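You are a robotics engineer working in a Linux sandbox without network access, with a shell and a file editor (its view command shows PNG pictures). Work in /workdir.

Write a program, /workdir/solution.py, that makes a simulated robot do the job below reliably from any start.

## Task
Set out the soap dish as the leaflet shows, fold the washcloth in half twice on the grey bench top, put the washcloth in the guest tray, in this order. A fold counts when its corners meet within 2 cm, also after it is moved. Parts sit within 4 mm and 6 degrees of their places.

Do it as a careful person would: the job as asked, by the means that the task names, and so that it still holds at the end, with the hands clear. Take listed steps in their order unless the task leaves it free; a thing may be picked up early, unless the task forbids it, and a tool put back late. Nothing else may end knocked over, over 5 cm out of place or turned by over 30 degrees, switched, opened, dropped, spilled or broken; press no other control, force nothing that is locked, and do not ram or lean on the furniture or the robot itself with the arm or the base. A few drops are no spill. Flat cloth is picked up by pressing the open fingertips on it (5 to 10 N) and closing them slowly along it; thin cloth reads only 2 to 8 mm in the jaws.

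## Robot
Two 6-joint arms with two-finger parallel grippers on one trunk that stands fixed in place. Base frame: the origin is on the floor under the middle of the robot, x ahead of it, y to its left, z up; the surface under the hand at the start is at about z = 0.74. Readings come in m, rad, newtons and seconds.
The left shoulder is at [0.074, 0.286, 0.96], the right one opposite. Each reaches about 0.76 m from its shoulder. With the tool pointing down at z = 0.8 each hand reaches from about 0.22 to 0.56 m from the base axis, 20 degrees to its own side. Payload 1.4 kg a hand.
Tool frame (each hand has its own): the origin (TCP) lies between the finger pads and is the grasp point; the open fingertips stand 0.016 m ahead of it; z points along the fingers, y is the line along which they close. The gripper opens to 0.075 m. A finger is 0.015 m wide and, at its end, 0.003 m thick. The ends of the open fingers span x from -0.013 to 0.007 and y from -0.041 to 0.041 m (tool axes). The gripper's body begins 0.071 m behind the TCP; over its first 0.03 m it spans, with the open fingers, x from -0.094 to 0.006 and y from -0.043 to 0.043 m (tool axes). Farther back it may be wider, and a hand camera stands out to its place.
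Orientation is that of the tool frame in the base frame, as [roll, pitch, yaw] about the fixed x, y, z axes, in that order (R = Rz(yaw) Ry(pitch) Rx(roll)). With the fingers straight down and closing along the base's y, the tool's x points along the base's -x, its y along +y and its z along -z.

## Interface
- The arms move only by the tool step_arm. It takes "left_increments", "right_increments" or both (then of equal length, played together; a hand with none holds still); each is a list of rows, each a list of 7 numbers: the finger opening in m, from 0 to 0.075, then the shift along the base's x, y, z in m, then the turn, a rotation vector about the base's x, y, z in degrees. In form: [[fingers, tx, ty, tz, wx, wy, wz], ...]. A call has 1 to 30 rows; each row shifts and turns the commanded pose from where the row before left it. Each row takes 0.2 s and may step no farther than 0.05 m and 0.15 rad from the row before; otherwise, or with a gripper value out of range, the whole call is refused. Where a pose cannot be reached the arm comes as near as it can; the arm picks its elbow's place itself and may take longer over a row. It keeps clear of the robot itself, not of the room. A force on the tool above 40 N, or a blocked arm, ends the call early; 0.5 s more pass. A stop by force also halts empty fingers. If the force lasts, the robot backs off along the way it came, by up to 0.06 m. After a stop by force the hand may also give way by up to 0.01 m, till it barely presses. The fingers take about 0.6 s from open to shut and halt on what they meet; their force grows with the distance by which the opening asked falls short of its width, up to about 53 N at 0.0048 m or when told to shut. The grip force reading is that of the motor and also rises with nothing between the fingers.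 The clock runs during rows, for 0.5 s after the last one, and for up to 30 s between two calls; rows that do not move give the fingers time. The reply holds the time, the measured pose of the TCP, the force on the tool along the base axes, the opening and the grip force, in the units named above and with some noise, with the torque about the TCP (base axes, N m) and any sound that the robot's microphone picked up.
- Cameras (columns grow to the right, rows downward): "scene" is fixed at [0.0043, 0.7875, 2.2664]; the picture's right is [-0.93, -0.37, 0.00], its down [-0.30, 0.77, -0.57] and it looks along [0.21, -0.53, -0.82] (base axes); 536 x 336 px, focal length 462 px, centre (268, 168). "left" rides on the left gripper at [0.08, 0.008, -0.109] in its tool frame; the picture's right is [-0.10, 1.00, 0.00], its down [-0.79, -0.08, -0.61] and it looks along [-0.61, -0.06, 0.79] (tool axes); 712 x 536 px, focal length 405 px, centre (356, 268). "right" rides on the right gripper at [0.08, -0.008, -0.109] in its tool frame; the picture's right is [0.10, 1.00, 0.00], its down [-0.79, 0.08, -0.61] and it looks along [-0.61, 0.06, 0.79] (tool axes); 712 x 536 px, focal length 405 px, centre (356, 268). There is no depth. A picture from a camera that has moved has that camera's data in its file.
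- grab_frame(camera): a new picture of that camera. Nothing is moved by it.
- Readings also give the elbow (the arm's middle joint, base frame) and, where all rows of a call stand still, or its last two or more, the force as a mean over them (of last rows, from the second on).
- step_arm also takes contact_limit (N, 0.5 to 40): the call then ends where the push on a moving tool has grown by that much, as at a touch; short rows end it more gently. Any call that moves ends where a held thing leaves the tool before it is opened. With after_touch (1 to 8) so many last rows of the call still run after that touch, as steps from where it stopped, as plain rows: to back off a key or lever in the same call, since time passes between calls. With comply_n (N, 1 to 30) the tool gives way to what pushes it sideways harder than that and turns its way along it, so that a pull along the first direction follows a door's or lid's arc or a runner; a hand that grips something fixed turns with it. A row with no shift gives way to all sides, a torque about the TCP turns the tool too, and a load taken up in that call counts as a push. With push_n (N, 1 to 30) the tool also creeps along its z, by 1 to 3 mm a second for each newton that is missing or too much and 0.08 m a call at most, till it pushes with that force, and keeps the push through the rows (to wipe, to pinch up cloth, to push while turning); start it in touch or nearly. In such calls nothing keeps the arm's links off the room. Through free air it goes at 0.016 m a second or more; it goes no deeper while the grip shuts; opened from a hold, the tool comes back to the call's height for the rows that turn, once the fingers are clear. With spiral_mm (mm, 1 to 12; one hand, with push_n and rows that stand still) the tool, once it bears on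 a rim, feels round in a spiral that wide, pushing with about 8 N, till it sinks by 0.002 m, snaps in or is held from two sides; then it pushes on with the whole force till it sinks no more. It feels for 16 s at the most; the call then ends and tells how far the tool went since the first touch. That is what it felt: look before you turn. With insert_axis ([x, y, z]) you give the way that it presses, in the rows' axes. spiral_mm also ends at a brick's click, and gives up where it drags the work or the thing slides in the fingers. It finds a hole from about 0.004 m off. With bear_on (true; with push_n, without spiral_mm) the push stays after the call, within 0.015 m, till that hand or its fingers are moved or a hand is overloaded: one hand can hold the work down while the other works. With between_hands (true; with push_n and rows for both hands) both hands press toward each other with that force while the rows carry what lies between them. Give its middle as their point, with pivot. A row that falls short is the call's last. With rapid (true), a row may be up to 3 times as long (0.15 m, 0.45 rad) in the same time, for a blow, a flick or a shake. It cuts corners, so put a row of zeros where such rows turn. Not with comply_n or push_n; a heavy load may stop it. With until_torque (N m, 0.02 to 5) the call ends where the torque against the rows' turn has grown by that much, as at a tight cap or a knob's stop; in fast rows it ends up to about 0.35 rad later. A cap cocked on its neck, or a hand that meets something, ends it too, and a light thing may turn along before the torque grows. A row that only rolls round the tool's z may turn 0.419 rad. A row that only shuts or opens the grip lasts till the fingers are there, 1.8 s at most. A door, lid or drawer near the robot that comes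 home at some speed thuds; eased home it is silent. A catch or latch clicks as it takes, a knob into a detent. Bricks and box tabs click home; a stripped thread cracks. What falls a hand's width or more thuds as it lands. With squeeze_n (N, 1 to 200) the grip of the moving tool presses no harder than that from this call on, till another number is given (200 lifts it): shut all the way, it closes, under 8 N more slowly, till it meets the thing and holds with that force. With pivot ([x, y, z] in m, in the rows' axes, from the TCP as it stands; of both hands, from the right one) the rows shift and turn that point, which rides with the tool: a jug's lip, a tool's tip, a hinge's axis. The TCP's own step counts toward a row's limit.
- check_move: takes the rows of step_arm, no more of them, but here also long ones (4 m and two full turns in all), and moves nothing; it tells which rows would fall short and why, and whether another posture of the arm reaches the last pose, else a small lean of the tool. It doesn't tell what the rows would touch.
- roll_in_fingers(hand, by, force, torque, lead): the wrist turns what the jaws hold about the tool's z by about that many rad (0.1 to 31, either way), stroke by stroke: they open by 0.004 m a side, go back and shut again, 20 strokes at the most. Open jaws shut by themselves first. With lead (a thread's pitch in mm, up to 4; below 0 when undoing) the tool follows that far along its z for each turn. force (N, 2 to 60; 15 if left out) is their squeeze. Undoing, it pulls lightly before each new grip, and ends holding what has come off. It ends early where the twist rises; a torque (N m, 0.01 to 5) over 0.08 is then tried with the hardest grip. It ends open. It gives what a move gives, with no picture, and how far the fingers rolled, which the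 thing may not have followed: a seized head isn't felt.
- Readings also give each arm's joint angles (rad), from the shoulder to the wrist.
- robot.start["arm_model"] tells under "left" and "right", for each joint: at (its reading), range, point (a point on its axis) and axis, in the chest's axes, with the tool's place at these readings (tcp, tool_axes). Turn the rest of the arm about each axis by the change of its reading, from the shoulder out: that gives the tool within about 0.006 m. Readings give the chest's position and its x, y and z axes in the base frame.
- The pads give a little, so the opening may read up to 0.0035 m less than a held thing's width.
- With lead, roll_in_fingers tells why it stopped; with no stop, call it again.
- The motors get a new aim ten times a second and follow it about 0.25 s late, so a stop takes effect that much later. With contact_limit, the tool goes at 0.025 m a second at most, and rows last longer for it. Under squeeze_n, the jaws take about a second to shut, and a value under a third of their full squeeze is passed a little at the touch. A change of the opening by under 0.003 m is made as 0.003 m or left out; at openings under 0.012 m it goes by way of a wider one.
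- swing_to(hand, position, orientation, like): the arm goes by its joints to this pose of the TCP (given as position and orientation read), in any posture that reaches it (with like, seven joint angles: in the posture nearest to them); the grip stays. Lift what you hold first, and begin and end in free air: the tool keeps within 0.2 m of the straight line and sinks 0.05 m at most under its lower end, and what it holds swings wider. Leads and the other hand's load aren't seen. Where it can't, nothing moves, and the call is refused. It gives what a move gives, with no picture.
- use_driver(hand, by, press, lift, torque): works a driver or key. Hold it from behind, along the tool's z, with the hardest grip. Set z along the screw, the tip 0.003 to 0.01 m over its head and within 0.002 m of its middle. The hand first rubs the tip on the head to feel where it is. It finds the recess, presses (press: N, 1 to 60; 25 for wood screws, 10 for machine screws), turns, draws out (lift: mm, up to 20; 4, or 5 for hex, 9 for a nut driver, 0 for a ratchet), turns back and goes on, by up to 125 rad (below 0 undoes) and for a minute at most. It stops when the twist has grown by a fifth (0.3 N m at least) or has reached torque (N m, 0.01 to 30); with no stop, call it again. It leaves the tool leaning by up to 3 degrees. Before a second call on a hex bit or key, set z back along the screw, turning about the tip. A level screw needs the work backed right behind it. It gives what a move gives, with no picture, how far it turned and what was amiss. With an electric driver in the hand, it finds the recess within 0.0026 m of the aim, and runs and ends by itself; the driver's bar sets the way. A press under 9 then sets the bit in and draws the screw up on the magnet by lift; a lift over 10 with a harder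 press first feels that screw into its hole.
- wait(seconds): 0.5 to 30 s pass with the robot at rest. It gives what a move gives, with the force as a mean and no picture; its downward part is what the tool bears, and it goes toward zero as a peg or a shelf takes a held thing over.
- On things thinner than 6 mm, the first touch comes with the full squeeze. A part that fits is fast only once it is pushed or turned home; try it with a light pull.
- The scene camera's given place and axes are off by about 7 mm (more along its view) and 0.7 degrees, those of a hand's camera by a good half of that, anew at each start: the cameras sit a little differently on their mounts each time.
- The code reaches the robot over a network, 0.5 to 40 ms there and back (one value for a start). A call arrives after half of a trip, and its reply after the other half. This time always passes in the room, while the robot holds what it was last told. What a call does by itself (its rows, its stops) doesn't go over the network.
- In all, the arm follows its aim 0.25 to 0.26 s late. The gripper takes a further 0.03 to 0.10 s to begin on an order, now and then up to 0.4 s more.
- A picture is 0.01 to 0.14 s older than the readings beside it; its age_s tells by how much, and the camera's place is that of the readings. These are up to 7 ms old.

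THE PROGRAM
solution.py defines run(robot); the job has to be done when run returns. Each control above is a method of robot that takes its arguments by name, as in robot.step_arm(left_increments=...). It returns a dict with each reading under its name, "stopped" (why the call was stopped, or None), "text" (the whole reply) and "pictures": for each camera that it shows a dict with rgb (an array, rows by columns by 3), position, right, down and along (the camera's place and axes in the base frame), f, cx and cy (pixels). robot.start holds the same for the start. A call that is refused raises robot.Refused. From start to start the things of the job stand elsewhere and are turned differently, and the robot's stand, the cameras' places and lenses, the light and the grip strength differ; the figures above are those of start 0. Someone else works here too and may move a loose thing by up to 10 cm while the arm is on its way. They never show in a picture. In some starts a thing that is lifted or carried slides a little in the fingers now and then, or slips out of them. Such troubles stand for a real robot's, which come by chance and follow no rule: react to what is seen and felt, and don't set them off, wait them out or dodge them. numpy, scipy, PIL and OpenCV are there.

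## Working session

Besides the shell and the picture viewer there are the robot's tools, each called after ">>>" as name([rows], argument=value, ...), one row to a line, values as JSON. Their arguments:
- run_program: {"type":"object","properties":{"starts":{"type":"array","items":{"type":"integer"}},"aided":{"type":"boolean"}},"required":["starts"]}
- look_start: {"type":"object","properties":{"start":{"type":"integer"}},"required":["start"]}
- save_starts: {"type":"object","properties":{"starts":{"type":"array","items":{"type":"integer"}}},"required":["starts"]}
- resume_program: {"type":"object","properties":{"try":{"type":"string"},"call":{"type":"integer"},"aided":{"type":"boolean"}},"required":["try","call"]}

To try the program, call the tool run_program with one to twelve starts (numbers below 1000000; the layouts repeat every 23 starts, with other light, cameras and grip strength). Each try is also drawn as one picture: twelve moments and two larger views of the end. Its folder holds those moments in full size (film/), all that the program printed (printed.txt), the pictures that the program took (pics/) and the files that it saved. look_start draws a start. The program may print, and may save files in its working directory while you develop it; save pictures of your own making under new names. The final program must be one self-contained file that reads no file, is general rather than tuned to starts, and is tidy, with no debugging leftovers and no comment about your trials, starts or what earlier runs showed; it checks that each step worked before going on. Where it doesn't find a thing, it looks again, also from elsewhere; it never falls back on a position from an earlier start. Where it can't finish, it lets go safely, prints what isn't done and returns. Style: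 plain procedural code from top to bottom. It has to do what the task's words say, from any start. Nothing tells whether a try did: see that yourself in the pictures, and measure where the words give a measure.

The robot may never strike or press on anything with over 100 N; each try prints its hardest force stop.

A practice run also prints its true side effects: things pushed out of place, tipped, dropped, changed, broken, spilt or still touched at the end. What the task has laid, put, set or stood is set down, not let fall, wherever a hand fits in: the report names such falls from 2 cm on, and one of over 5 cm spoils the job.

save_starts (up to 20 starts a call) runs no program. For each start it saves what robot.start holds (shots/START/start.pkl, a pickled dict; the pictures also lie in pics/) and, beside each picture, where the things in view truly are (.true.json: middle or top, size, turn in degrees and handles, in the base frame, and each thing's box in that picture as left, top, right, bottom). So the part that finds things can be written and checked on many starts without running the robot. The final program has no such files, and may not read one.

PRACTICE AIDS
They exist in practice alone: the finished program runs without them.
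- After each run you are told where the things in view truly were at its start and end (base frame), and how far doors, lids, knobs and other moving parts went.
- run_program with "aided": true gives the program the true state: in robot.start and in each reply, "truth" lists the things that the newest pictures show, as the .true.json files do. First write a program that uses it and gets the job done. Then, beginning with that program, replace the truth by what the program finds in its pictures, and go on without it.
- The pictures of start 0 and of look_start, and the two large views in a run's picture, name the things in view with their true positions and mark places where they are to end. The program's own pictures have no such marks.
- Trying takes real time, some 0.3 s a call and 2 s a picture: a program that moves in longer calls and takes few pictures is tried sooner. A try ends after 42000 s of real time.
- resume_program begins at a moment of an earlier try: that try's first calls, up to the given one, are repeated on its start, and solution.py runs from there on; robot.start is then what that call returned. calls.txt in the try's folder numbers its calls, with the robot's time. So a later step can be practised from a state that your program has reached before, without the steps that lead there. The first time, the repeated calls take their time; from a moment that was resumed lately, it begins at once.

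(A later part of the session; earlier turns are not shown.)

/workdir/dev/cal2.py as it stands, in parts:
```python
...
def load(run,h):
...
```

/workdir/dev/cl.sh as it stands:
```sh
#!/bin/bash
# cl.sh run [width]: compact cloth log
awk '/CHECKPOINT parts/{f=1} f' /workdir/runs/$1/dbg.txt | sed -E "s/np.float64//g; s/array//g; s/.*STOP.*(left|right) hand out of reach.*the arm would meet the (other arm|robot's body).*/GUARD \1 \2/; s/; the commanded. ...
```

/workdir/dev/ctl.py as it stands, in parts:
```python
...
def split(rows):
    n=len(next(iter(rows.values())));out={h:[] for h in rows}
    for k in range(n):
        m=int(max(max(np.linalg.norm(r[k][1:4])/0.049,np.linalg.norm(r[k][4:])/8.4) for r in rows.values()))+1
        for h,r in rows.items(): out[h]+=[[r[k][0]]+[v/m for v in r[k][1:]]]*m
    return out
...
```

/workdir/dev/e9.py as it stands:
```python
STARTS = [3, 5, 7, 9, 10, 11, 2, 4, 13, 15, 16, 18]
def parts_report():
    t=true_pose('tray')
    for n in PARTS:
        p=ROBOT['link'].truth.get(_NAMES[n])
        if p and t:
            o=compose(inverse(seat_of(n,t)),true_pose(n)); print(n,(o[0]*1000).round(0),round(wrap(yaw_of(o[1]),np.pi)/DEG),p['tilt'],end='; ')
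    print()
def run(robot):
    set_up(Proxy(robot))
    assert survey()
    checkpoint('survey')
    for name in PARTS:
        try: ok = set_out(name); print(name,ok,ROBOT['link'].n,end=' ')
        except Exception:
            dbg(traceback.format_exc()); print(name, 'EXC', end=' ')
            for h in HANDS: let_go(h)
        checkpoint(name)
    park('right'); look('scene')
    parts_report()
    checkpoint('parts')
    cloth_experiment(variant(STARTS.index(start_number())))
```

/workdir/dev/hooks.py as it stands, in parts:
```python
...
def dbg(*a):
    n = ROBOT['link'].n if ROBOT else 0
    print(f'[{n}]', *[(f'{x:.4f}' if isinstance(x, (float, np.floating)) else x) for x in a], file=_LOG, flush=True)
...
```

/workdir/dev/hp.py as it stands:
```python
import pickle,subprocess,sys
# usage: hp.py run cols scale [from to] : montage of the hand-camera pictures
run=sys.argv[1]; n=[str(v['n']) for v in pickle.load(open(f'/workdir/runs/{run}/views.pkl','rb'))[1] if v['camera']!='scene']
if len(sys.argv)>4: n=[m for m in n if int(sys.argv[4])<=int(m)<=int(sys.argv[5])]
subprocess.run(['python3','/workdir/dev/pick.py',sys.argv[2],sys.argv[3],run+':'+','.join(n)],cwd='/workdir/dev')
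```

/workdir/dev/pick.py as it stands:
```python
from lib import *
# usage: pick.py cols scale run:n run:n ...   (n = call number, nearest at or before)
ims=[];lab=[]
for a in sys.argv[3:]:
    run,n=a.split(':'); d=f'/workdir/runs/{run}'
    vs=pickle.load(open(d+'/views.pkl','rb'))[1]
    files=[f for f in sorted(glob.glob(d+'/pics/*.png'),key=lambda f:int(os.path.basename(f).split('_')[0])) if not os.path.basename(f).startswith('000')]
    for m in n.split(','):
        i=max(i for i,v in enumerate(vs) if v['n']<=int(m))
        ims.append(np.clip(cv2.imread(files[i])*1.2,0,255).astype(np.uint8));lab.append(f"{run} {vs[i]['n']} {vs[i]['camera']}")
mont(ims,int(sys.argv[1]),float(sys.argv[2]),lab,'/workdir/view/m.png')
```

```bash
cd /workdir; cat > dev/pn.py <<'E'
import sys, re, glob
import numpy as np
run = sys.argv[1]; rows = []
for d in sorted(glob.glob(f'/workdir/runs/{run}_start*'), key=lambda s: int(s.split('start')[-1])):
    L = open(d + '/dbg.txt').read().replace('np.float64', '').split('\n')
    for i, l in enumerate(L):
        m = re.search(r"\[(\d+)\] corner (\w+) (\S+) .*'place': array\(\[(.*?)\]\), 'inwards': \((\S+)\), 'cost': \(?([\d.e-]+).*\('\((\S+) (\S+) \S+ \| (\S+)\)'", l)
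        if not m: continue
        n, hand = int(m.group(1)), m.group(2); inw = float(m.group(5)); yaw = float(m.group(9))
        twist = (yaw + 180 - np.degrees(inw) + 180) % 360 - 180
        w = None; ok = True; lost = 0; z = None; al = None
        for k in L[i + 1:i + 9]:
            if '] closed' in k:
                w = float(re.search(r' w (\S+)', k).group(1)); z = float(re.search(r' z (\S+)', k).group(1)); al = float(re.search(r'along (\S+)', k).group(1))
            if 'left the tool' in k: lost += 1
            if '] corner ' + hand in k: ok = False; break
            if 'CLOTH look' in k: ok = False; break
            if 'CLOTH' in k or 'stretch' in k: break
        rows.append((d[-2:], n, hand[0], round(twist), m.group(7), m.group(8), round(yaw), round(float(m.group(6)), 1), w, z, al, lost, ok))
import collections
st = collections.defaultdict(list)
for r in rows: st[r[2], r[3]].append(r[-1])
for k in sorted(st): print(k, sum(st[k]), '/', len(st[k]))
if len(sys.argv) > 2:
    for r in rows: print(*r)
E
python3 dev/pn.py 031 v | cut -c1-100 | head -120
```

```text
('l', -45) 1 / 1
('l', -20) 2 / 2
('l', 0) 39 / 85
('l', 20) 19 / 35
('l', 45) 3 / 3
('l', 70) 1 / 1
('r', -90) 1 / 1
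('r', -70) 1 / 1
('r', -45) 4 / 4
('r', -20) 17 / 20
('r', 0) 27 / 32
('r', 20) 2 / 2
('r', 70) 0 / 3
23 368 l 0 0.4114 0.1312 65 0.3 0.0 4.1 -0.7 1 False
23 377 l 0 0.4119 0.1358 65 0.1 3.7 4.3 0.0 1 False
23 388 l 0 0.4124 0.1401 67 0.1 5.1 4.1 -2.6 1 False
23 411 l 20 0.4062 0.1425 90 0.1 6.5 4.0 -1.4 0 True
23 423 r -20 0.4779 -0.0707 -61 0.9 7.1 4.9 1.8 0 True
23 467 l 0 0.5390 0.1936 76 0.7 4.1 5.4 5.8 0 True
23 479 r 0 0.3851 0.0233 -149 0.4 5.1 6.3 7.3 0 True
23 519 l 0 0.3087 0.1562 145 0.6 6.8 4.7 -3.7 0 True
23 532 r 0 0.2916 -0.0756 -134 0.0 5.1 4.6 1.9 0 True
23 567 l 20 0.4875 0.1706 71 0.1 4.8 4.6 0.8 0 True
23 583 r -20 0.5123 -0.0653 -61 0.4 5.1 4.8 -1.7 0 True
23 748 r 0 0.4143 -0.3104 169 1.5 7.5 12.9 2.8 0 True
23 781 l 45 0.4926 0.0371 40 1.7 5.8 6.9 4.8 0 True
23 811 l 0 0.3134 0.1455 132 0.8 6.8 4.8 -0.2 0 True
24 567 l 0 0.4558 0.0825 66 0.3 0.0 5.1 -0.3 1 False
24 577 l 0 0.4578 0.0865 63 0.1 0.0 5.4 -0.5 0 False
24 588 l 0 0.4604 0.0903 65 0.0 4.2 5.3 -0.2 1 False
24 627 l -20 0.4421 -0.0702 -150 12.0 6.3 5.7 -0.7 0 True
24 703 l 20 0.3016 0.1312 98 12.0 3.9 7.9 3.3 0 True
24 753 l 0 0.4011 0.1191 -171 12.0 3.3 9.5 -1.1 0 True
24 801 l 0 0.4330 0.1307 80 12.0 6.0 6.5 -3.8 0 True
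24 814 r 0 0.3044 0.1464 -125 0.6 None None None 0 True
24 902 l 0 0.5034 0.1650 86 1.9 None None None 0 True
25 369 l 0 0.4628 0.1266 65 0.1 0.0 5.4 -0.6 1 False
25 378 l 0 0.4635 0.1303 65 0.1 3.8 5.6 -1.4 1 False
25 387 l 0 0.4630 0.1359 67 0.1 3.5 5.8 -1.1 1 False
25 409 l 20 0.4595 0.1354 85 0.1 4.3 5.6 0.2 2 False
25 420 l 20 0.4568 0.1388 87 0.0 4.6 5.5 -1.1 1 False
25 431 l 20 0.4540 0.1422 87 0.0 4.6 5.5 -1.8 1 False
25 453 l 0 0.3496 0.0102 -156 0.1 4.1 4.3 -3.8 0 True
25 466 r -45 0.5053 -0.0627 -54 3.2 3.8 4.3 -8.3 0 True
25 499 l 0 0.3663 0.1384 76 12.0 4.9 5.6 -1.0 1 True
25 512 r 0 0.3379 -0.0633 -150 0.0 3.5 5.0 5.9 1 True
25 551 l 0 0.3135 0.1409 94 12.0 4.9 7.9 10.1 0 True
25 564 r 0 0.4387 -0.0330 -106 1.3 0.0 6.4 -0.8 0 False
25 576 r 0 0.4401 -0.0355 -107 0.1 3.8 6.2 -2.5 0 False
25 586 r 0 0.4423 -0.0358 -104 0.0 3.2 5.4 -4.3 0 True
25 623 l 20 0.5300 0.1949 72 0.3 4.3 7.1 -0.6 2 False
25 636 l 20 0.5339 0.1949 68 0.0 4.6 6.9 -0.2 1 False
25 646 l 20 0.5410 0.1995 67 0.0 4.9 6.7 -1.9 1 False
25 669 l 20 0.5434 0.2008 65 0.0 4.9 6.8 0.1 1 False
25 680 l 20 0.5476 0.2047 65 0.0 4.6 7.0 -1.9 1 False
25 692 l 20 0.5512 0.2084 66 0.0 3.8 7.6 0.2 1 True
25 707 r -70 0.5736 -0.0266 -107 2.8 4.6 6.9 -1.3 0 True
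27 322 l 0 0.3874 0.1557 62 0.4 4.9 6.6 8.4 1 False
27 333 l 0 0.4035 0.1513 55 0.0 4.5 6.4 -0.6 1 False
27 343 l 0 0.4093 0.1527 48 0.0 5.0 6.0 1.5 1 False
27 367 l 20 0.4117 0.1522 59 0.1 0.0 6.8 -0.2 0 False
27 377 l 20 0.4133 0.1573 54 0.0 4.9 6.3 -0.7 1 False
27 387 l 20 0.4193 0.1618 47 0.0 5.4 6.4 -1.5 0 True
27 399 r 0 0.3480 -0.0060 -116 12.0 5.0 4.2 5.1 0 True
27 431 l 0 0.2942 0.1533 128 0.1 4.9 7.8 4.3 1 False
27 445 l 0 0.2990 0.1543 122 0.0 4.7 7.6 1.9 0 True
27 460 r 20 0.2905 -0.0977 -146 3.8 4.1 5.4 7.6 0 True
27 493 l 45 0.4993 0.0343 55 0.9 4.1 4.2 0.2 0 True
27 507 r -20 0.3072 -0.0960 -135 0.3 7.7 5.3 0.8 1 True
27 547 l 0 0.3445 0.0303 164 0.1 4.1 5.9 -2.0 1 False
27 558 l 0 0.3451 0.0306 168 0.0 0.0 6.3 -1.5 0 False
27 567 l 0 0.3428 0.0310 168 0.0 5.2 6.0 -3.3 1 False
27 589 l 0 0.5337 0.1567 74 0.0 4.5 5.0 -2.0 0 True
27 602 r 0 0.3003 0.0452 -162 0.0 4.9 4.2 1.6 1 True
27 641 l 0 0.2782 0.1218 124 0.4 4.1 7.0 0.2 0 True
27 653 r 0 0.4498 -0.0706 -107 6.7 5.9 8.0 6.2 1 True
27 695 l 20 0.4683 0.0719 48 7.6 4.9 5.2 1.3 0 True
27 708 r -20 0.4008 -0.1338 -83 1.4 5.0 3.2 0.0 0 True
29 351 l 0 0.4598 0.1402 57 0.1 3.5 5.0 0.2 1 False
29 365 l 0 0.4621 0.1465 56 0.1 5.3 5.1 4.7 1 True
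29 378 r 0 0.3325 0.0097 -150 0.0 4.4 3.3 -0.5 1 False
29 391 r 0 0.3301 0.0077 -151 0.0 5.7 3.6 -0.3 0 True
29 432 l 0 0.4878 0.1360 93 12.0 4.6 5.6 2.3 0 True
29 444 r 0 0.3366 -0.0754 -130 4.2 6.2 0.5 -0.0 0 True
29 476 l 20 0.4354 0.2256 94 0.1 5.3 5.2 7.6 0 True
29 487 r -90 0.5557 0.0100 -118 0.8 4.6 6.9 -0.3 0 True
29 695 l 0 0.3628 0.3204 178 12.0 5.1 9.1 -0.4 2 True
29 712 r 0 0.3293 0.1305 -145 1.0 4.8 6.1 7.8 0 True
29 756 l 20 0.4500 0.1775 59 0.3 4.6 5.1 0.7 1 False
29 765 l 20 0.4539 0.1823 55 0.0 4.6 6.0 1.3 2 False
29 778 l 20 0.4552 0.1850 57 0.0 4.1 5.7 -2.5 0 True
29 790 r -20 0.4320 -0.0529 -75 0.3 3.7 4.5 -5.3 0 True
29 823 l 0 0.4907 0.1767 128 0.9 3.2 6.4 -4.2 0 True
29 836 r 0 0.4738 -0.0522 -138 3.9 3.9 5.6 1.3 0 True
30 376 l 0 0.3676 0.1780 64 0.2 4.2 3.5 0.8 1 False
30 390 l 0 0.3693 0.1820 63 0.1 3.9 3.8 0.7 1 False
30 400 l 0 0.3704 0.1858 64 0.1 4.6 3.4 -3.4 1 False
30 431 l 20 0.3664 0.1928 87 0.5 0.0 3.8 0.0 0 False
30 440 l 20 0.3664 0.1975 84 0.1 3.4 3.6 1.0 0 True
30 452 r -20 0.4271 -0.0260 -58 1.0 2.9 5.3 2.1 0 True
30 503 l 0 0.3869 0.0653 165 3.8 5.0 5.3 -4.9 0 True
30 542 l 0 0.4256 0.1148 141 0.0 7.6 5.0 -2.3 0 True
30 556 r 0 0.4641 -0.0759 -59 0.8 4.3 3.2 -3.3 0 True
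30 600 l 0 0.3973 0.1748 88 12.0 7.4 5.8 0.9 0 True
30 612 r 0 0.2966 -0.0301 -91 0.2 6.2 2.9 -6.1 0 True
30 658 l -20 0.2968 0.1458 158 12.0 5.6 9.2 3.0 0 True
30 700 l 0 0.3091 0.2158 119 12.0 9.0 7.3 2.0 0 True
30 713 r 20 0.2200 -0.0172 -96 0.5 6.0 5.0 -0.4 0 True
30 750 l -45 0.2816 0.1042 135 12.0 7.8 8.6 8.8 0 True
30 790 l 0 0.3396 0.2013 88 12.0 6.4 6.1 5.7 0 True
31 443 l 0 0.3560 0.1368 65 0.3 0.0 5.6 3.0 1 False
31 454 l 0 0.3599 0.1408 63 0.0 3.6 5.1 0.1 1 False
31 467 l 0 0.3615 0.1455 65 0.2 4.1 4.9 -0.3 1 False
31 488 l 20 0.3590 0.1452 83 0.1 5.0 4.7 0.8 0 True
31 499 r -20 0.4225 -0.0686 -57 1.4 6.7 4.8 5.0 0 True
31 543 l 0 0.5346 0.1733 62 2.2 4.1 3.4 0.7 0 True
31 554 r 0 0.3745 0.0181 -156 0.2 5.0 5.1 6.0 0 True
31 596 l 20 0.5004 0.1641 74 0.0 4.3 5.5 2.2 0 True
31 609 r -45 0.5264 -0.0772 -88 0.3 7.4 4.1 0.8 0 True
31 813 r 70 0.5156 -0.2651 78 0.6 0.0 13.7 -7.8 0 False
```

```bash
cd /workdir; cat > dev/pn.py <<'E'
import sys, re, glob, ast, collections
import numpy as np
run = sys.argv[1]; rows = []
for d in sorted(glob.glob(f'/workdir/runs/{run}_start*'), key=lambda s: int(s.split('start')[-1])):
    L = open(d + '/dbg.txt').read().replace('np.float64', '').split('\n')
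    for i, l in enumerate(L):
        if '] CLOTH' in l: C = np.array(ast.literal_eval(re.search(r'\[\[.*?\]\]', l).group(0)))
        m = re.search(r"\[(\d+)\] corner (\w+) (\S+) .*'place': array\(\[(.*?)\]\), 'inwards': \((\S+)\), 'cost': \(?([\d.e-]+).*\('\((\S+) (\S+) \S+ \| (\S+)\)'", l)
        if not m: continue
        n, hand = int(m.group(1)), m.group(2); inw = float(m.group(5)); yaw = float(m.group(9))
        place = np.array([float(v) for v in m.group(4).split(',')[:2]]) * 1000
        dist = np.linalg.norm(C[:, :2] - place, axis=1); idx = dist.argmin() if dist.min() < 30 and np.sort(dist)[1] > 40 else -1
        twist = (yaw + 180 - np.degrees(inw) + 180) % 360 - 180
        w = None; ok = True; lost = 0; z = None; al = None; closed = False
        for k in L[i + 1:i + 12]:
            if '] closed' in k:
                w = float(re.search(r' w (\S+)', k).group(1)); closed = True
            if 'left the tool' in k and closed: ok = False
            if '] corner ' in k or 'CLOTH' in k or 'stretch' in k: break
        if w is None: continue
        rows.append((hand[0], int(idx), abs(round(twist)), ok and w > 0, w))
st = collections.defaultdict(list)
for r in rows: st[r[1], r[2]].append(r[3]); st[r[1], r[2], r[0]].append(r[3])
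for k in sorted(st, key=str):
    if len(k) == 2: print(k, sum(st[k]), '/', len(st[k]), [(h, sum(st.get((*k, h), [])), len(st.get((*k, h), []))) for h in 'lr'])
E
python3 dev/pn.py 031; grep -n "def pinch_corner" -A28 src_before_031/50_cloth.py | head -80; grep -n "def corner_grip" -A16 src_before_031/50_cloth.py; ls runs/031_start23/pics | sed -n 1,200p | tr '\n' ' ' | cut -c1-1500
```

```text
(-1, 0) 37 / 38 [('l', 22, 22), ('r', 15, 16)]
(-1, 20) 13 / 13 [('l', 5, 5), ('r', 8, 8)]
(-1, 45) 4 / 4 [('l', 2, 2), ('r', 2, 2)]
(-1, 70) 0 / 3 [('l', 0, 0), ('r', 0, 3)]
(0, 0) 2 / 2 [('l', 2, 2), ('r', 0, 0)]
(0, 20) 6 / 6 [('l', 6, 6), ('r', 0, 0)]
(0, 45) 1 / 1 [('l', 1, 1), ('r', 0, 0)]
(0, 70) 1 / 1 [('l', 0, 0), ('r', 1, 1)]
(1, 0) 4 / 5 [('l', 0, 0), ('r', 4, 5)]
(1, 20) 9 / 12 [('l', 0, 0), ('r', 9, 12)]
(1, 45) 2 / 2 [('l', 0, 0), ('r', 2, 2)]
(1, 90) 1 / 1 [('l', 0, 0), ('r', 1, 1)]
(2, 0) 9 / 12 [('l', 2, 2), ('r', 7, 10)]
(2, 20) 3 / 3 [('l', 1, 1), ('r', 2, 2)]
(3, 0) 7 / 58 [('l', 7, 57), ('r', 0, 1)]
(3, 20) 9 / 25 [('l', 9, 25), ('r', 0, 0)]
(3, 45) 1 / 1 [('l', 1, 1), ('r', 0, 0)]
(3, 70) 1 / 1 [('l', 1, 1), ('r', 0, 0)]
221:def corner_grip(hand, corner, way):
222-    """How to pinch a corner so that it lies untwisted once the hands have drawn the cloth along way:
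223-    the cost, the pose of the pinch and the hand's last heading; None if out of reach."""
224-    last = np.angle(-way[0] + (-1j if hand == "left" else 1j))
225-    for cost, twist in enumerate((TRY[hand] + np.array([0, 20, -20, 45, -45, 70, -70, 90, -90])) * DEG):
226-        inset = 0.022 + 0.003 * abs(np.sin(2 * twist)) - 0.003 * np.sin(twist) ** 2
227-        point = corner["place"] + inset * heading(corner["inwards"] - 10 * DEG * np.sin(2 * twist))
228-        pose = pinch_pose(hand, point, corner["inwards"] + twist, 10 * DEG if point[0] > 0.27 else 4 * DEG)
229-        if pose and abs(wrap(last + twist)) < 100 * DEG:
230-            return corner["cost"] + 0.3 * cost, pose, wrap(last + twist)
231-    return None
232-
233-
234-def choose_corners(outline, tried):
235-    """The two corners of the outline that most likely are the ends of one of the cloth's edges."""
236-    corners, plans = sharp_corners(outline), []
237-    for left in corners:
000_left.json 000_left.png 000_right.json 000_right.png 000_scene.json 000_scene.png 005_left.json 005_left.png 009_left.json 009_left.png 012_left.json 012_left.png 018_right.json 018_right.png 021_right.json 021_right.png 025_right.json 025_right.png 028_scene.json 028_scene.png 032_right.json 032_right.png 036_right.json 036_right.png 039_right.json 039_right.png 043_right.json 043_right.png 047_right.json 047_right.png 050_right.json 050_right.png 056_left.json 056_left.png 060_left.json 060_left.png 065_left.json 065_left.png 068_left.json 068_left.png 072_left.json 072_left.png 076_left.json 076_left.png 081_right.json 081_right.png 085_right.json 085_right.png 090_left.json 090_left.png 094_left.json 094_left.png 097_left.json 097_left.png 102_right.json 102_right.png 106_right.json 106_right.png 112_left.json 112_left.png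 117_left.json 117_left.png 121_left.json 121_left.png 125_left.json 125_left.png 129_left.json 129_left.png 137_left.json 137_left.png 142_left.json 142_left.png 151_right.json 151_right.png 157_right.json 157_right.png 163_right.json 163_right.png 167_right.json 167_right.png 172_right.json 172_right.png 178_right.json 178_right.png 184_right.json 184_right.png 187_right.json 187_right.png 192_right.json 192_right.png 196_right.json 196_right.png 200_right.json 200_right.png 203_right.json 203_right.png 209_right.json 209_right.png 212_right.json 212_right.png 217_right.json 217_right.png 221_right.json 221_right.png 224_right.json 224_right.png 228
```

```bash
cd /workdir; sed -n 246,300p src_before_031/50_cloth.py; grep -n "TRY\b" dev/e9.py dev/x9.py dev/e7.py dev/x7.py | head -20; for s in 3 9 10 11; do dev/cl.sh 018_start$s 150 | grep -E "corner (left|right)|closed|left the|VARI|TRY" | head -8; done
```

```text
                cost = grips[0][0] + grips[1][0] - np.linalg.norm(edge) / 0.02 - 6 * unit(edge)[1] + repeats
                plans.append((cost, {"left": left, "right": right}, way))
    dbg("corners", [(c["place"][:2].round(3).tolist(), round(c["inwards"] / DEG), round(float(c["cost"]), 1)) for c in corners])
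    dbg("pairs", [(round(float(p[0]), 1), p[1]["left"]["place"][:2].round(3).tolist(), p[1]["right"]["place"][:2].round(3).tolist(), p[2][0]) for p in plans])
    return min(plans, key=lambda plan: plan[0])[1:] if plans else None


def grip_from_close(hand, corner, way):
    """Goes over a corner and chooses the pinch anew from what shows there."""
    outline = hover_over(hand, corner_grip(hand, corner, way)[1], 0.03)
    near = [c for c in (sharp_corners(outline) if outline else []) if np.linalg.norm(c["place"] - corner["place"]) < 0.025]
    dbg("corner", hand, corner, near)
    return near and corner_grip(hand, min(near, key=lambda c: c["cost"]), way)


def spread(corners, way):
    """Lifts the cloth by two corners, stretches their edge and draws it down flat onto the bench."""
    yaws, missing = {}, HANDS
    park("right")
    for _ in range(3):
        grips = {hand: grip_from_close(hand, corners[hand], way) for hand in missing}
        if not all(grips.values()):
            break
        yaws |= {hand: grip[2] for hand, grip in grips.items()}
        poses = {hand: grip[1] for hand, grip in grips.items()}
        pinch(poses)
        glide([shifted(poses, 0.025 * UP)], 0.01)
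        missing = [hand for hand in HANDS if not holds_cloth([hand])]
        if not missing:
            break
    if missing:
        return release(HANDS)
    middle = work_place(SIDE / 2)

    def stretched(x, z, half, share):
        return {hand: (np.array([x, middle[1] + side * half, z]), tool_axes(share * yaws[hand], 10 * DEG))
                for hand, side in zip(HANDS, (1, -1))}

    glide([{hand: raised(hand_pose(hand), 0.08) for hand in HANDS}, stretched(0.37, 1.04, 0.11, 0.4)])
    glide([stretched(0.37, 1.04, 0.12, 0.8)], 0.012)
    dbg("stretched", hand_pose("left")[0] - hand_pose("right")[0])
    drape(stretched(middle[0] + 0.12 * way[0], BENCH_Z, 0.12, 0.8), way,
          [(0.27, 0.29), (0.245, 0.235), (0.115, 0.085), (0.0, 0.012)])


# ------------------------------------------------------------------ folding the cloth

def box_near(outline, box):
    """The box as a closer look shows it, if it still lies there."""
    seen = outline and box_of(outline, yaw_of(box["pose"][1]))
    dbg("box near", bx(seen))
    return seen if seen and np.linalg.norm(seen["pose"][0] - box["pose"][0]) < 0.03 else None


def close_view(hand, box):
dev/x9.py:20:    TRY.update(v); print('variant', list(v.values()), end=': ')
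dev/x9.py:56:    TRY['take'] = v['take2']
[292] corner left { ([0.466, 0.149, 0.74 ]),  (-2.031),  (0.581)} [{ ([0.467 , 0.148, 0.74 ]),  (-2.001),  (0.378)}]
[295] corner right { ([0.320, 0.006 , 0.74 ]),  (0.387),  (0.233)} [{ ([0.322, 0.002, 0.74 ]),  (0.413),  (0.063)}]
[300] closed l: along -1.1 across 0.2 z 3.5 tilt -0.01 yaw 0.0 w 7.7 | r: along 1.3 across -0.4 z 4.1 tilt 0.35 yaw 0.1 w 4.7 | 
[332] closed l: along -1.9 across -0.3 z 3.8 tilt -0.19 yaw 0.4 w 4.7 | r: along -1.8 across 0.2 z 4.6 tilt -0.31 yaw -0.4 w 5.2 | 
[367] STOP stopped in row 13 (left hand): the held thing left the tool
[369] closed l: along -0.8 across -0.7 z 6.1 tilt -0.17 yaw -0.1 w 8.8 | 
[412] closed r: along -1.1 across 4.5 z -2.9 tilt -0.44 yaw 0.5 w 7.8 | 
[442] closed r: along -7.7 across 1.9 z 10.4 tilt -2.44 yaw 0.2 w 8.5 | 
[432] corner left { ([0.459, 0.249, 0.74 ]),  (-2.031),  (0.345)} [{ ([0.461, 0.248, 0.74 ]),  (-2.018),  (0.462)}]
[436] corner right { ([0.312, 0.107, 0.74 ]),  (0.381),  (0.004)} [{ ([0.312, 0.101, 0.74 ]),  (0.395),  (0.205)}]
[443] closed l: along -0.1 across 0.2 z 5.0 tilt 0.46 yaw 0.3 w 4.3 | r: along 0.9 across -1.0 z 4.1 tilt 0.08 yaw 0.3 w 5.8 | 
[478] closed l: along 0.3 across -0.4 z 6.0 tilt 0.24 yaw 0.0 w 4.6 | r: along -2.3 across 3.4 z 3.3 tilt -0.10 yaw -0.1 w 4.3 | 
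[497] closed l: along 0.1 across 0.4 z 6.0 tilt 0.24 yaw -0.0 w 4.3 | r: along 3.1 across 1.0 z 4.2 tilt 0.17 yaw -0.1 w 6.0 | 
[531] closed l: along -3.0 across -0.2 z 7.4 tilt -0.79 yaw -0.3 w 8.4 | 
[568] closed r: along -0.6 across 1.4 z -1.8 tilt -0.24 yaw 0.3 w 7.2 | 
[601] closed r: along -1.7 across -0.1 z 1.2 tilt -1.80 yaw 0.4 w 8.6 | 
[283] corner left { ([0.467, 0.148, 0.74 ]),  (-2.037),  (0.337)} [{ ([0.469, 0.148, 0.74 ]),  (-2.001),  (0.346)}]
[286] corner right { ([0.321, 0.007 , 0.74 ]),  (0.387),  (0.131)} [{ ([0.323, 0.001, 0.74 ]),  (0.408),  (0.202)}]
[294] closed l: along -1.4 across 0.8 z 10.3 tilt -0.47 yaw -0.2 w 5.1 | r: along -1.0 across 0.4 z 4.2 tilt -0.09 yaw -0.1 w 7.5 | 
[329] closed l: along 2.8 across -0.1 z 10.9 tilt 0.75 yaw 0.5 w 5.1 | r: along 1.0 across 2.6 z 3.6 tilt -0.18 yaw 0.2 w 5.4 | 
[350] closed l: along 4.5 across 0.1 z 11.0 tilt 0.91 yaw 0.3 w 7.2 | r: along 1.7 across 1.0 z 3.2 tilt 0.01 yaw 0.4 w 7.5 | 
[385] STOP stopped in row 3 (left hand): the held thing left the tool
[387] STOP stopped in row 8 (left hand): the held thing left the tool
[389] closed l: along 1.5 across -0.5 z 13.0 tilt 0.33 yaw -0.0 w 7.5 | 
[282] corner left { ([0.457, 0.097, 0.74 ]),  (-2.008),  (0.630)} [{ ([0.46 , 0.097, 0.74 ]),  (-2.019),  (0.458)}]
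[287] corner right { ([0.313, -0.046, 0.74 ]),  (0.403),  (0.010)} [{ ([0.316, -0.047, 0.74 ]),  (0.420),  (0.028)}]
[300] STOP stopped in row 4 (left hand): the held thing left the tool
[305] closed l: along 1.9 across -0.0 z 4.2 tilt -0.61 yaw -0.0 w 8.1 | r: along -27.6 across -32.1 z 0.5 tilt -1.08 yaw -3.9 w 0.0 | 
[311] corner right { ([0.313, -0.046, 0.74 ]),  (0.403),  (0.010)} []
[336] corner left { ([0.466 , 0.105, 0.74 ]),  (-2.088),  (0.632)} [{ ([0.466 , 0.105, 0.74 ]),  (-2.077),  (1.013)}]
[341] corner right { ([0.372, -0.082, 0.74 ]),  (2.148),  (1.386)} []
[356] corner left { ([0.464, 0.105, 0.74 ]),  (-2.106),  (0.265)} [{ ([0.464, 0.103, 0.74 ]),  (-2.096),  (0.720)}]
```

```bash
cd /workdir/dev; ls ../runs/031_start23/pics | grep -E "^3[67][0-9].*png"; python3 hp.py 031_start23 2 1.0 366 388
```

```text
361_right.png
364_right.png
371_right.png
375_right.png
379_right.png
```

```bash
cd /workdir; cat dev/hp.py; sed -n 8,20p dev/x9.py | cut -c1-250; for s in 2 3 4 5 7 9 10 11 13 15 16 18; do head -c 200 runs/018_start$s/printed.txt | head -1; grep -m1 -E "\] closed l" <(dev/cl.sh 018_start$s 150) | sed -E 's/along[^w]*w 0/w 0/; s/along[^|]* w / w /g'; done
```

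```text
import pickle,subprocess,sys
# usage: hp.py run cols scale [from to] : montage of the hand-camera pictures
run=sys.argv[1]; n=[str(v['n']) for v in pickle.load(open(f'/workdir/runs/{run}/views.pkl','rb'))[1] if v['camera']!='scene']
if len(sys.argv)>4: n=[m for m in n if int(sys.argv[4])<=int(m)<=int(sys.argv[5])]
subprocess.run(['python3','/workdir/dev/pick.py',sys.argv[2],sys.argv[3],run+':'+','.join(n)],cwd='/workdir/dev')
def true_flat():
    c = true_cloth(); return min(np.linalg.norm(c[i] - c[i - 1]) for i in range(4)) > 0.262 and min(np.linalg.norm(c[i] - c[i - 2]) for i in range(2)) > 0.368
def unpinch(opening):
    for _ in range(2):
        if send({h: still_rows(list(np.arange(0.012, opening + 0.001, 0.006))) for h in HANDS}): break
    for h in HANDS: ARM[h]['grip'] = opening
    glide([{h: raised(hand_pose(h), 0.05) for h in HANDS}], 0.012); cloth_log('unpinched')
def corner_pictures(box):
    for hand, i in (('left', 2), ('right', 1)):
        ARM[hand]['grip'] = 0.0
        go_look(hand, box['corners'][i], 0.18, 0.0, -10 * DEG, above=16 * DEG, floor=0.81)
def cloth_experiment(v):
    TRY.update(v); print('variant', list(v.values()), end=': ')
dish True 137 rest False 252 soap EXC dish [-1. -0.  0.] 0 0; rest [-241. -156.   -9.] 83 90; soap [ -0.  -1. -22.] 0 0; 
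[339] closed l:  w 7.0 | r:  w 4.2 | 
dish True 143 rest True 213 soap True 275 dish [0. 0. 0.] 0 0; rest [ 1. -1.  0.] 0 0; soap [1. 1. 0.] 0 0; 
[300] closed l: w 0.0 w 7.7 | r:  w 4.7 | 
dish True 266 rest True 393 soap True 492 dish [-1. -1.  0.] 0 0; rest [-2. -2.  0.] -1 0; soap [-1. -2.  0.] 1 0; 
dish True 242 rest True 308 soap True 379 dish [-1.  1.  0.] 0 0; rest [-3. -1.  0.] 0 0; soap [-3.  1.  0.] 1 0; 
[407] closed l:  w 5.2 | r:  w 0.0 | 
dish False 344 rest False 516 soap EXC dish [  0. -21.   8.] 1 0; rest [ -1. -19.   8.] 0 0; soap [ 0.  1. 36.] -2 4; 
[581] closed l: w 0.3 w 4.8 | r:  w 0.0 | 
dish True 149 rest True 234 soap True 415 dish [ 0. -1.  0.] 0 0; rest [ 0. -1.  0.] -1 0; soap [-2. -1.  0.] 0 0; 
[443] closed l: w 0.3 w 4.3 | r:  w 5.8 | 
dish True 132 rest True 194 soap True 266 dish [-1.  0.  0.] 0 0; rest [-1.  2.  0.] 0 0; soap [-2.  2.  0.] 1 0; 
[294] closed l:  w 5.1 | r:  w 7.5 | 
dish True 142 rest True 197 soap True 265 dish [1. 1. 0.] -1 0; rest [-0.  1.  0.] -1 0; soap [-0.  1.  0.] -1 0; 
[305] closed l:  w 8.1 | r:  w 0.0 | 
dish True 189 rest True 252 soap True 305 dish [-0.  0.  0.] 1 0; rest [-0.  2.  0.] 1 0; soap [-3.  0.  0.] 0 0; 
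[337] closed l:  w 4.7 | r:  w 0.0 | 
dish True 206 rest True 288 soap True 362 dish [ 0. -1.  0.] 0 0; rest [-1.  0.  0.] 0 0; soap [ 1. -1.  0.] 0 0; 
[392] closed l:  w 2.8 | r: w 0.2 w 0.0 | 
dish True 146 rest True 212 soap False 551 dish [0. 0. 0.] 0 0; rest [-3.  1.  0.] 1 0; soap [ 61.  16. -18.] 3 19; 
[585] closed l: w 0.3 w 6.3 | r:  w 3.4 | 
dish True 234 rest True 384 soap True 773 dish [1. 1. 0.] 0 0; rest [1. 2. 0.] -1 0; soap [2. 1. 0.] -1 0; 
[802] closed l:  w 4.7 | r: w 0.0 w 4.3 | 
```

```bash
cd /workdir; grep -n "def corner_grip" -A12 runs/018_start3/solution.py | cut -c1-170; grep -n "def pinch(" -A16 runs/018_start3/solution.py| cut -c1-170; cat dev/e9.py | cut -c1-250 | head -30; for s in 2 3 5 7 9 10 11 13 15 16 18; do echo -n "$s: "; grep -o "variant.*\]" runs/018_start$s/printed.txt | head -1 | cut -c1-100; dev/cl.sh 018_start$s 150 | grep -E "closed|left the|CLOTH hanging" | head -3 | sed -E 's/along[^|]* w / w /g' | cut -c1-110; done
```

```text
1725:def corner_grip(hand, corner, way):
1726-    """How to pinch a corner so that it lies untwisted once the hands have drawn the cloth along way:
1727-    the cost, the pose of the pinch and the hand's last heading; None if out of reach."""
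1728-    last = np.angle(-way[0] + (-1j if hand == "left" else 1j))
1729-    for cost, twist in enumerate((TRY[hand] + np.array([0, 20, -20, 45, -45, 70, -70, 90, -90])) * DEG):
1730-        inset = 0.022 + 0.003 * abs(np.sin(2 * twist)) - 0.003 * np.sin(twist) ** 2
1731-        point = corner["place"] + inset * heading(corner["inwards"] - 10 * DEG * np.sin(2 * twist))
1732-        pose = pinch_pose(hand, point, corner["inwards"] + twist, 10 * DEG if point[0] > 0.27 else 4 * DEG)
1733-        if pose and abs(wrap(last + twist)) < 100 * DEG:
1734-            return corner["cost"] + 0.3 * cost, pose, wrap(last + twist)
1735-    return None
1736-
1737-
1677:def pinch(poses, thickness=0.003, force=7):
1678-    """Presses the open fingertips on the cloth and closes them slowly along it."""
1679-    poise(shifted(poses, (thickness + 0.007) * UP))
1680-    dbg("over", pinch_log(poses))
1681-    move(shifted(poses, (thickness - 0.002) * UP), 0.005, touching=True)
1682-    for _ in range(3):
1683-        press(poses, force)
1684-        dbg("pressed", pinch_log(poses))
1685-        if shut_slowly(poses):
1686-            break
1687-    dbg("closed", pinch_log(poses))
1688-    for hand in poses:
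1689-        ARM[hand]["grip"] = 0.0
1690-    return holds_cloth(poses)
1691-
1692-
1693-def release(hands, opening=0.03):
STARTS = [3, 5, 7, 9, 10, 11, 2, 4, 13, 15, 16, 18]
def parts_report():
    t=true_pose('tray')
    for n in PARTS:
        p=ROBOT['link'].truth.get(_NAMES[n])
        if p and t:
            o=compose(inverse(seat_of(n,t)),true_pose(n)); print(n,(o[0]*1000).round(0),round(wrap(yaw_of(o[1]),np.pi)/DEG),p['tilt'],end='; ')
    print()
def run(robot):
    set_up(Proxy(robot))
    assert survey()
    checkpoint('survey')
    for name in PARTS:
        try: ok = set_out(name); print(name,ok,ROBOT['link'].n,end=' ')
        except Exception:
            dbg(traceback.format_exc()); print(name, 'EXC', end=' ')
            for h in HANDS: let_go(h)
        checkpoint(name)
    park('right'); look('scene')
    parts_report()
    checkpoint('parts')
    cloth_experiment(variant(STARTS.index(start_number())))
2: variant [45, -45, 0, 0.045, 0.001, 30, 0.07, 0.002, 30, (45, 0.014, 0.05), (0, 0.012, 0.04), 0]
[337] STOP stopped in row 4 (left hand): the held thing left the tool
[339] closed l:  w 7.0 | r:  w 4.2 | 
[344] CLOTH hanging [[578, 173, 16], [521, -63, 47], [588, -59, 275], [580, 165, 261]] d03 245 d12 238 d01 245
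3: variant [45, -45, 0, 0.045, 0.001, 30, 0.07, 0.002, 30, (45, 0.014, 0.05), (0, 0.012, 0.04), 0]
[300] closed l:  w 7.7 | r:  w 4.7 | 
[305] CLOTH hanging [[597, 105, 29], [629, -144, 80], [589, -82, 272], [585, 139, 274]] d03 248 d12 206 d01 25
[332] closed l:  w 4.7 | r:  w 5.2 | 
5: variant [90, 0, 0.045, 0.045, 0.001, 30, 0.05, 0.002, 30, (45, 0.022, 0.05), (45, 0.014, 0.05), 20]
[407] closed l:  w 5.2 | r:  w 0.0 | 
[420] closed r:  w 0.0 | 
[434] closed r:  w 0.0 | 
7: variant [45, 0, 0, 0.07, 0.001, 30, 0.07, 0.004, 0, (28, 0.016, 0.05), (45, 0.022, 0.05), 0]
[581] closed l:  w 4.8 | r:  w 0.0 | 
[598] closed r:  w 0.0 | 
[613] closed r:  w 0.0 | 
9: variant [45, -45, 0.07, 0.07, 0.002, 0, 0.05, 0.004, 0, (45, 0.014, 0.05), (28, 0.016, 0.05), 20]
[443] closed l:  w 4.3 | r:  w 5.8 | 
[448] CLOTH hanging [[589, 245, 22], [586, 9, 68], [582, 60, 272], [577, 277, 270]] d03 250 d12 210 d01 240 d2
[478] closed l:  w 4.6 | r:  w 4.3 | 
10: variant [90, -45, 0.03, 0.06, 0.001, 30, 0.06, 0.002, 30, (45, 0.022, 0.05), (0, 0.012, 0.04), 0]
[294] closed l:  w 5.1 | r:  w 7.5 | 
[299] CLOTH hanging [[602, 136, 34], [591, -128, 57], [586, -85, 273], [597, 141, 264]] d03 230 d12 220 d01 26
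[329] closed l:  w 5.1 | r:  w 5.4 | 
11: variant [45, 0, 0.06, 0.03, 0.002, 0, 0.04, 0.002, 30, (0, 0.012, 0.04), (45, 0.014, 0.05), 20]
[300] STOP stopped in row 4 (left hand): the held thing left the tool
[305] closed l:  w 8.1 | r:  w 0.0 | 
[366] STOP stopped in row 3 (left hand): the held thing left the tool
13: variant [45, 0, 0, 0.07, 0.001, 30, 0.07, 0.004, 0, (28, 0.016, 0.05), (45, 0.022, 0.05), 0]
[337] closed l:  w 4.7 | r:  w 0.0 | 
[352] closed r:  w 0.0 | 
[367] closed r:  w 0.0 | 
15: variant [45, -45, 0.07, 0.07, 0.002, 0, 0.05, 0.004, 0, (45, 0.014, 0.05), (28, 0.016, 0.05), 20]
[392] closed l:  w 2.8 | r:  w 0.0 | 
[405] closed r:  w 0.0 | 
[418] closed r:  w 0.0 | 
16: variant [90, -45, 0.03, 0.06, 0.001, 30, 0.06, 0.002, 30, (45, 0.022, 0.05), (0, 0.012, 0.04), 0]
[585] closed l:  w 6.3 | r:  w 3.4 | 
[587] STOP stopped in row 14 (left hand): the held thing left the tool
[590] CLOTH hanging [[548, 77, 3], [527, -20, 74], [537, 1, 275], [549, -30, 61]] d03 122 d12 202 d01 122 d23 
18: variant [45, 0, 0.06, 0.03, 0.002, 0, 0.04, 0.002, 30, (0, 0.012, 0.04), (45, 0.014, 0.05), 20]
[802] closed l:  w 4.7 | r:  w 4.3 | 
[807] CLOTH hanging [[573, 165, 23], [573, -98, 47], [580, -74, 273], [572, 172, 274]] d03 251 d12 227 d01 264
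[835] closed l:  w 4.3 | r:  w 6.5 | 
```

```bash
cd /workdir; for s in 29 35; do echo == $s; dev/cl.sh 031_start$s 210 | awk '/CHECKPOINT half/{f=1} /CHECKPOINT quarter/{f=0} f' | grep -vE "WALL|turned $|gripped $|down $" | sed -E 's/ d0[123] .*open/ open/; s/gaps.*corners//' | head -32; done
```

```text
== 29
[571] CHECKPOINT half call 571 cpu 50.474
[575] box near (0.389 0.051 0.740 | 0.5) size [140. 283.] stray 5  [[318, -91], [462, -89], [458, 194], [320, 192]]
[575] overhang -0.154 0.348
[581] slide room 0.475
[586] box near (0.402 0.226 0.740 | -0.9) size [142. 285.] stray 4  [[328, 85], [472, 83], [476, 368], [336, 370]]
[586] edge 1 [0.349] [0.684] 0.070
[586] overhang 0.020 0.349
[597] CLOTH gripped [[465, 365, 6], [463, 89, 3], [442, 82, 3], [450, 360, 2]] open 0.540 top 0.016 w [0.0, 0.0] t 1075.900
[617] CLOTH look 2 [[465, 365, 6], [463, 89, 3], [442, 82, 3], [450, 360, 1]] open 0.540 top 0.016 w [0.0, 0.0] t 1121.400
[617] BOX 2 (0.401 0.225 0.740 | -1.4) size [138. 280.] stray 10  [[328, 87], [467, 85], [474, 364], [338, 368]] 0.522 
[623] box near (0.402 0.224 0.740 | -1.2) size [142. 285.] stray 5  [[327, 83], [472, 81], [476, 366], [337, 369]]
[623] edge 1 [0.347] [0.684] 0.071
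[623] overhang 0.020 0.347
[634] CLOTH gripped [[466, 364, 11], [463, 89, 3], [442, 82, 3], [452, 359, 6]] open 0.540 top 0.016 w [0.0, 0.0] t 1154.100
[654] CLOTH look 2 [[466, 365, 7], [463, 89, 3], [442, 82, 3], [453, 359, 2]] open 0.540 top 0.016 w [0.0, 0.0] t 1199.700
[654] BOX 2 (0.402 0.225 0.740 | -1.4) size [138. 279.] stray 11  [[328, 87], [468, 85], [474, 363], [338, 367]] 0.522 
[658] box near (0.402 0.225 0.740 | -1.4) size [142. 285.] stray 4  [[326, 84], [471, 81], [476, 366], [337, 370]]
[658] edge 1 [0.347] [0.675] 0.062
[658] overhang 0.020 0.347
[669] CLOTH gripped [[465, 366, 10], [463, 89, 3], [442, 82, 3], [451, 359, 3]] open 0.540 top 0.016 w [0.0, 0.0] t 1230.900
[689] CLOTH look 2 [[465, 366, 8], [463, 89, 3], [442, 82, 3], [451, 359, 2]] open 0.540 top 0.016 w [0.0, 0.0] t 1276.600
[689] BOX 2 (0.401 0.225 0.740 | -1.3) size [138. 280.] stray 11  [[328, 87], [468, 85], [474, 364], [338, 367]] 0.522 
== 35
[586] CHECKPOINT half call 586 cpu 52.804
[590] box near (0.356 0.111 0.740 | -0.2) size [142. 284.] stray 3  [[285, -31], [424, -30], [429, 253], [286, 253]]
[590] overhang -0.104 0.358
[596] slide room 0.499
[601] box near (0.372 0.235 0.740 | -0.9) size [142. 285.] stray 3  [[299, 94], [438, 93], [448, 378], [304, 378]]
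[601] edge 1 [0.357] [0.711] 0.090
[601] overhang 0.020 0.357
[612] CLOTH gripped [[435, 366, 23], [435, 94, 9], [434, 93, 3], [435, 370, 10]] open 0.520 top 0.027 w [0.002, 0.0] t 1100.300
[625] CLOTH look 2 [[439, 370, 10], [435, 94, 9], [434, 93, 3], [435, 371, -2]] open 0.520 top 0.013 w [0.0, 0.0] t 1128.000
[625] BOX 2 (0.372 0.236 0.740 | 1.0) size [138. 277.] stray 11  [[302, 96], [439, 100], [443, 379], [304, 370]] 0.516 
[630] box near (0.372 0.235 0.740 | 0.0) size [142. 285.] stray 3  [[301, 93], [440, 94], [446, 379], [302, 377]]
[630] edge 1 [0.357] [0.697] 0.054
[630] overhang 0.021 0.357
[637] CLOTH gripped [[435, 367, 24], [436, 96, 9], [435, 95, 3], [436, 372, 11]] open 0.510 top 0.027 w [0.002, 0.0] t 1156.200
[650] CLOTH look 2 [[438, 372, 9], [436, 96, 9], [435, 95, 3], [436, 373, -4]] open 0.510 top 0.013 w [0.0, 0.0] t 1182.900
[650] BOX 2 (0.372 0.237 0.740 | 1.6) size [138. 274.] stray 13  [[303, 97], [440, 102], [442, 380], [303, 368]] 0.512 
[783] CHECKPOINT half call 783 cpu 60.409
[787] box near (0.356 0.113 0.740 | 0.6) size [141. 283.] stray 5  [[288, -28], [428, -29], [426, 256], [284, 253]]
[787] overhang -0.103 0.358
[792] slide room 0.498
[797] box near (0.371 0.238 0.740 | -0.1) size [141. 285.] stray 4  [[301, 95], [440, 96], [444, 381], [301, 380]]
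[797] edge 1 [0.357] [0.712] 0.108
[797] overhang 0.023 0.357
[805] CLOTH gripped [[432, 365, 24], [436, 93, 11], [432, 94, 4], [431, 371, 9]] open 0.510 top 0.027 w [0.002, 0.0] t 1505.900
[817] CLOTH look 2 [[435, 370, 12], [436, 93, 11], [432, 94, 4], [432, 373, -2]] open 0.510 top 0.023 w [0.0, 0.0] t 1531.700
[817] BOX 2 (0.371 0.237 0.740 | 1.2) size [137. 277.] stray 8  [[305, 97], [440, 101], [440, 379], [303, 373]] 0.512 
[822] box near (0.370 0.236 0.740 | 0.1) size [141. 284.] stray 4  [[300, 94], [441, 95], [443, 379], [300, 378]]
[822] edge 1 [0.355] [0.712] 0.033
[822] overhang 0.023 0.355
[827] SUMMARY dish True 176 rest True 253 soap True 323 d[0,-1,0]1/0 r[0,-2,0]0/0 s[0,-1,0]0/0 | s s s s F269 H6 Q278 s s F268 H5 time up
```

```bash
cd /workdir; grep -h -E "VARIANT" runs/031_start{23,25,29,31,35,38,45}/dbg.txt | cut -c1-100;  for s in 23 25 31 38 45; do echo == $s; dev/cl.sh 031_start$s 210 | grep -E "CLOTH (gripped|down)|overhang 0" | sed -E 's/ d0[123] .*open/ open/' | head -4; done; cd dev; cat pick.py | head -30; python3 - <<'E'
import pickle
for s in (29,35,45,31,23,25):
    v=pickle.load(open(f'/workdir/runs/031_start{s}/views.pkl','rb'))[1]
    import re
    L=[l for l in open(f'/workdir/runs/031_start{s}/dbg.txt') if 'CLOTH gripped' in l][0]; n=int(L[1:].split(']')[0]); print(s,n,[x['n'] for x in v if n-3<=x['n']<=n and x['camera']!='scene'])
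E
```

```text
[353] VARIANT {'opening1': 0.045, 'tilt': 55, 'over': 0.008, 'slack': 1.25, 'tow': 0.07, 'take': (60
[766] VARIANT {'opening1': 0.045, 'tilt': 70, 'over': 0.003, 'slack': 1.25, 'tow': 0.07, 'take': (45
[354] VARIANT {'opening1': 0.06, 'tilt': 70, 'over': 0.008, 'slack': 1.25, 'tow': 0.07, 'take': (45,
[328] VARIANT {'opening1': 0.06, 'tilt': 70, 'over': 0.008, 'slack': 1.25, 'tow': 0.07, 'take': (60,
[429] VARIANT {'opening1': 0.045, 'tilt': 55, 'over': 0.003, 'slack': 1.25, 'tow': 0.07, 'take': (60
[849] VARIANT {'opening1': 0.06, 'tilt': 70, 'over': 0.008, 'slack': 1.25, 'tow': 0.07, 'take': (60,
[325] VARIANT {'opening1': 0.06, 'tilt': 70, 'over': 0.003, 'slack': 1.25, 'tow': 0.07, 'take': (45,
[491] VARIANT {'opening1': 0.045, 'tilt': 55, 'over': 0.008, 'slack': 1.25, 'tow': 0.07, 'take': (60
[316] VARIANT {'opening1': 0.045, 'tilt': 70, 'over': 0.008, 'slack': 1.25, 'tow': 0.07, 'take': (60
== 23
[667] overhang 0.025 0.301
[675] CLOTH gripped [[431, 318, 20], [427, 46, 10], [419, 43, 3], [424, 315, 14]] open 0.510 top 0.030 w [0.005, 0.0] t 1197.300
[679] CLOTH down [[420, 43, 39], [422, 31, 10], [414, 28, 3], [413, 48, 37]] open 0.260 top 0.039 w [0.005, 0.0] t 1206.700
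== 25
[797] overhang 0.022 0.299
[805] CLOTH gripped [[454, 44, 6], [441, 44, 3], [452, 317, 10], [457, 320, 14]] open 0.520 top 0.022 w [0.004, 0.0] t 1471.700
[809] CLOTH down [[450, 29, 7], [438, 30, 3], [431, 45, 43], [437, 45, 41]] open 0.260 top 0.052 w [0.004, 0.0] t 1481.500
== 31
[692] overhang 0.016 0.307
[700] CLOTH gripped [[443, 318, 18], [438, 48, 9], [431, 47, 3], [439, 317, 15]] open 0.500 top 0.026 w [0.004, 0.0] t 1247.200
[704] CLOTH down [[422, 32, 41], [436, 38, 10], [430, 38, 3], [418, 32, 44]] open 0.240 top 0.044 w [0.004, 0.0] t 1256.500
== 38
[881] overhang 0.020 0.253
[887] CLOTH gripped [[435, 262, 20], [434, -6, 11], [427, -5, 3], [428, 261, 16]] open 0.500 top 0.023 w [0.005, 0.0] t 1624.100
[891] CLOTH down [[423, -13, 46], [425, -32, 11], [418, -30, 3], [415, -10, 45]] open 0.260 top 0.046 w [0.005, 0.0] t 1633.100
== 45
[586] overhang 0.021 0.407
[597] CLOTH gripped [[450, 417, 7], [453, 141, 13], [451, 130, 3], [458, 408, 2]] open 0.520 top 0.021 w [0.0, 0.0] t 1071.400
[623] overhang 0.020 0.407
[634] CLOTH gripped [[450, 417, 7], [453, 141, 13], [451, 130, 3], [458, 408, 2]] open 0.520 top 0.021 w [0.0, 0.0] t 1152.900
from lib import *
# usage: pick.py cols scale run:n run:n ...   (n = call number, nearest at or before)
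ims=[];lab=[]
for a in sys.argv[3:]:
    run,n=a.split(':'); d=f'/workdir/runs/{run}'
    vs=pickle.load(open(d+'/views.pkl','rb'))[1]
    files=[f for f in sorted(glob.glob(d+'/pics/*.png'),key=lambda f:int(os.path.basename(f).split('_')[0])) if not os.path.basename(f).startswith('000')]
    for m in n.split(','):
        i=max(i for i,v in enumerate(vs) if v['n']<=int(m))
        ims.append(np.clip(cv2.imread(files[i])*1.2,0,255).astype(np.uint8));lab.append(f"{run} {vs[i]['n']} {vs[i]['camera']}")
mont(ims,int(sys.argv[1]),float(sys.argv[2]),lab,'/workdir/view/m.png')
29 597 [596]
35 612 [611]
45 597 [596]
31 700 [699]
23 675 [674]
25 805 [804]
```

```bash
cd /workdir/dev; python3 pick.py 3 0.7 031_start29:596 031_start35:611 031_start45:596 031_start31:699 031_start23:674 031_start25:804
```

```text
(no output)
```

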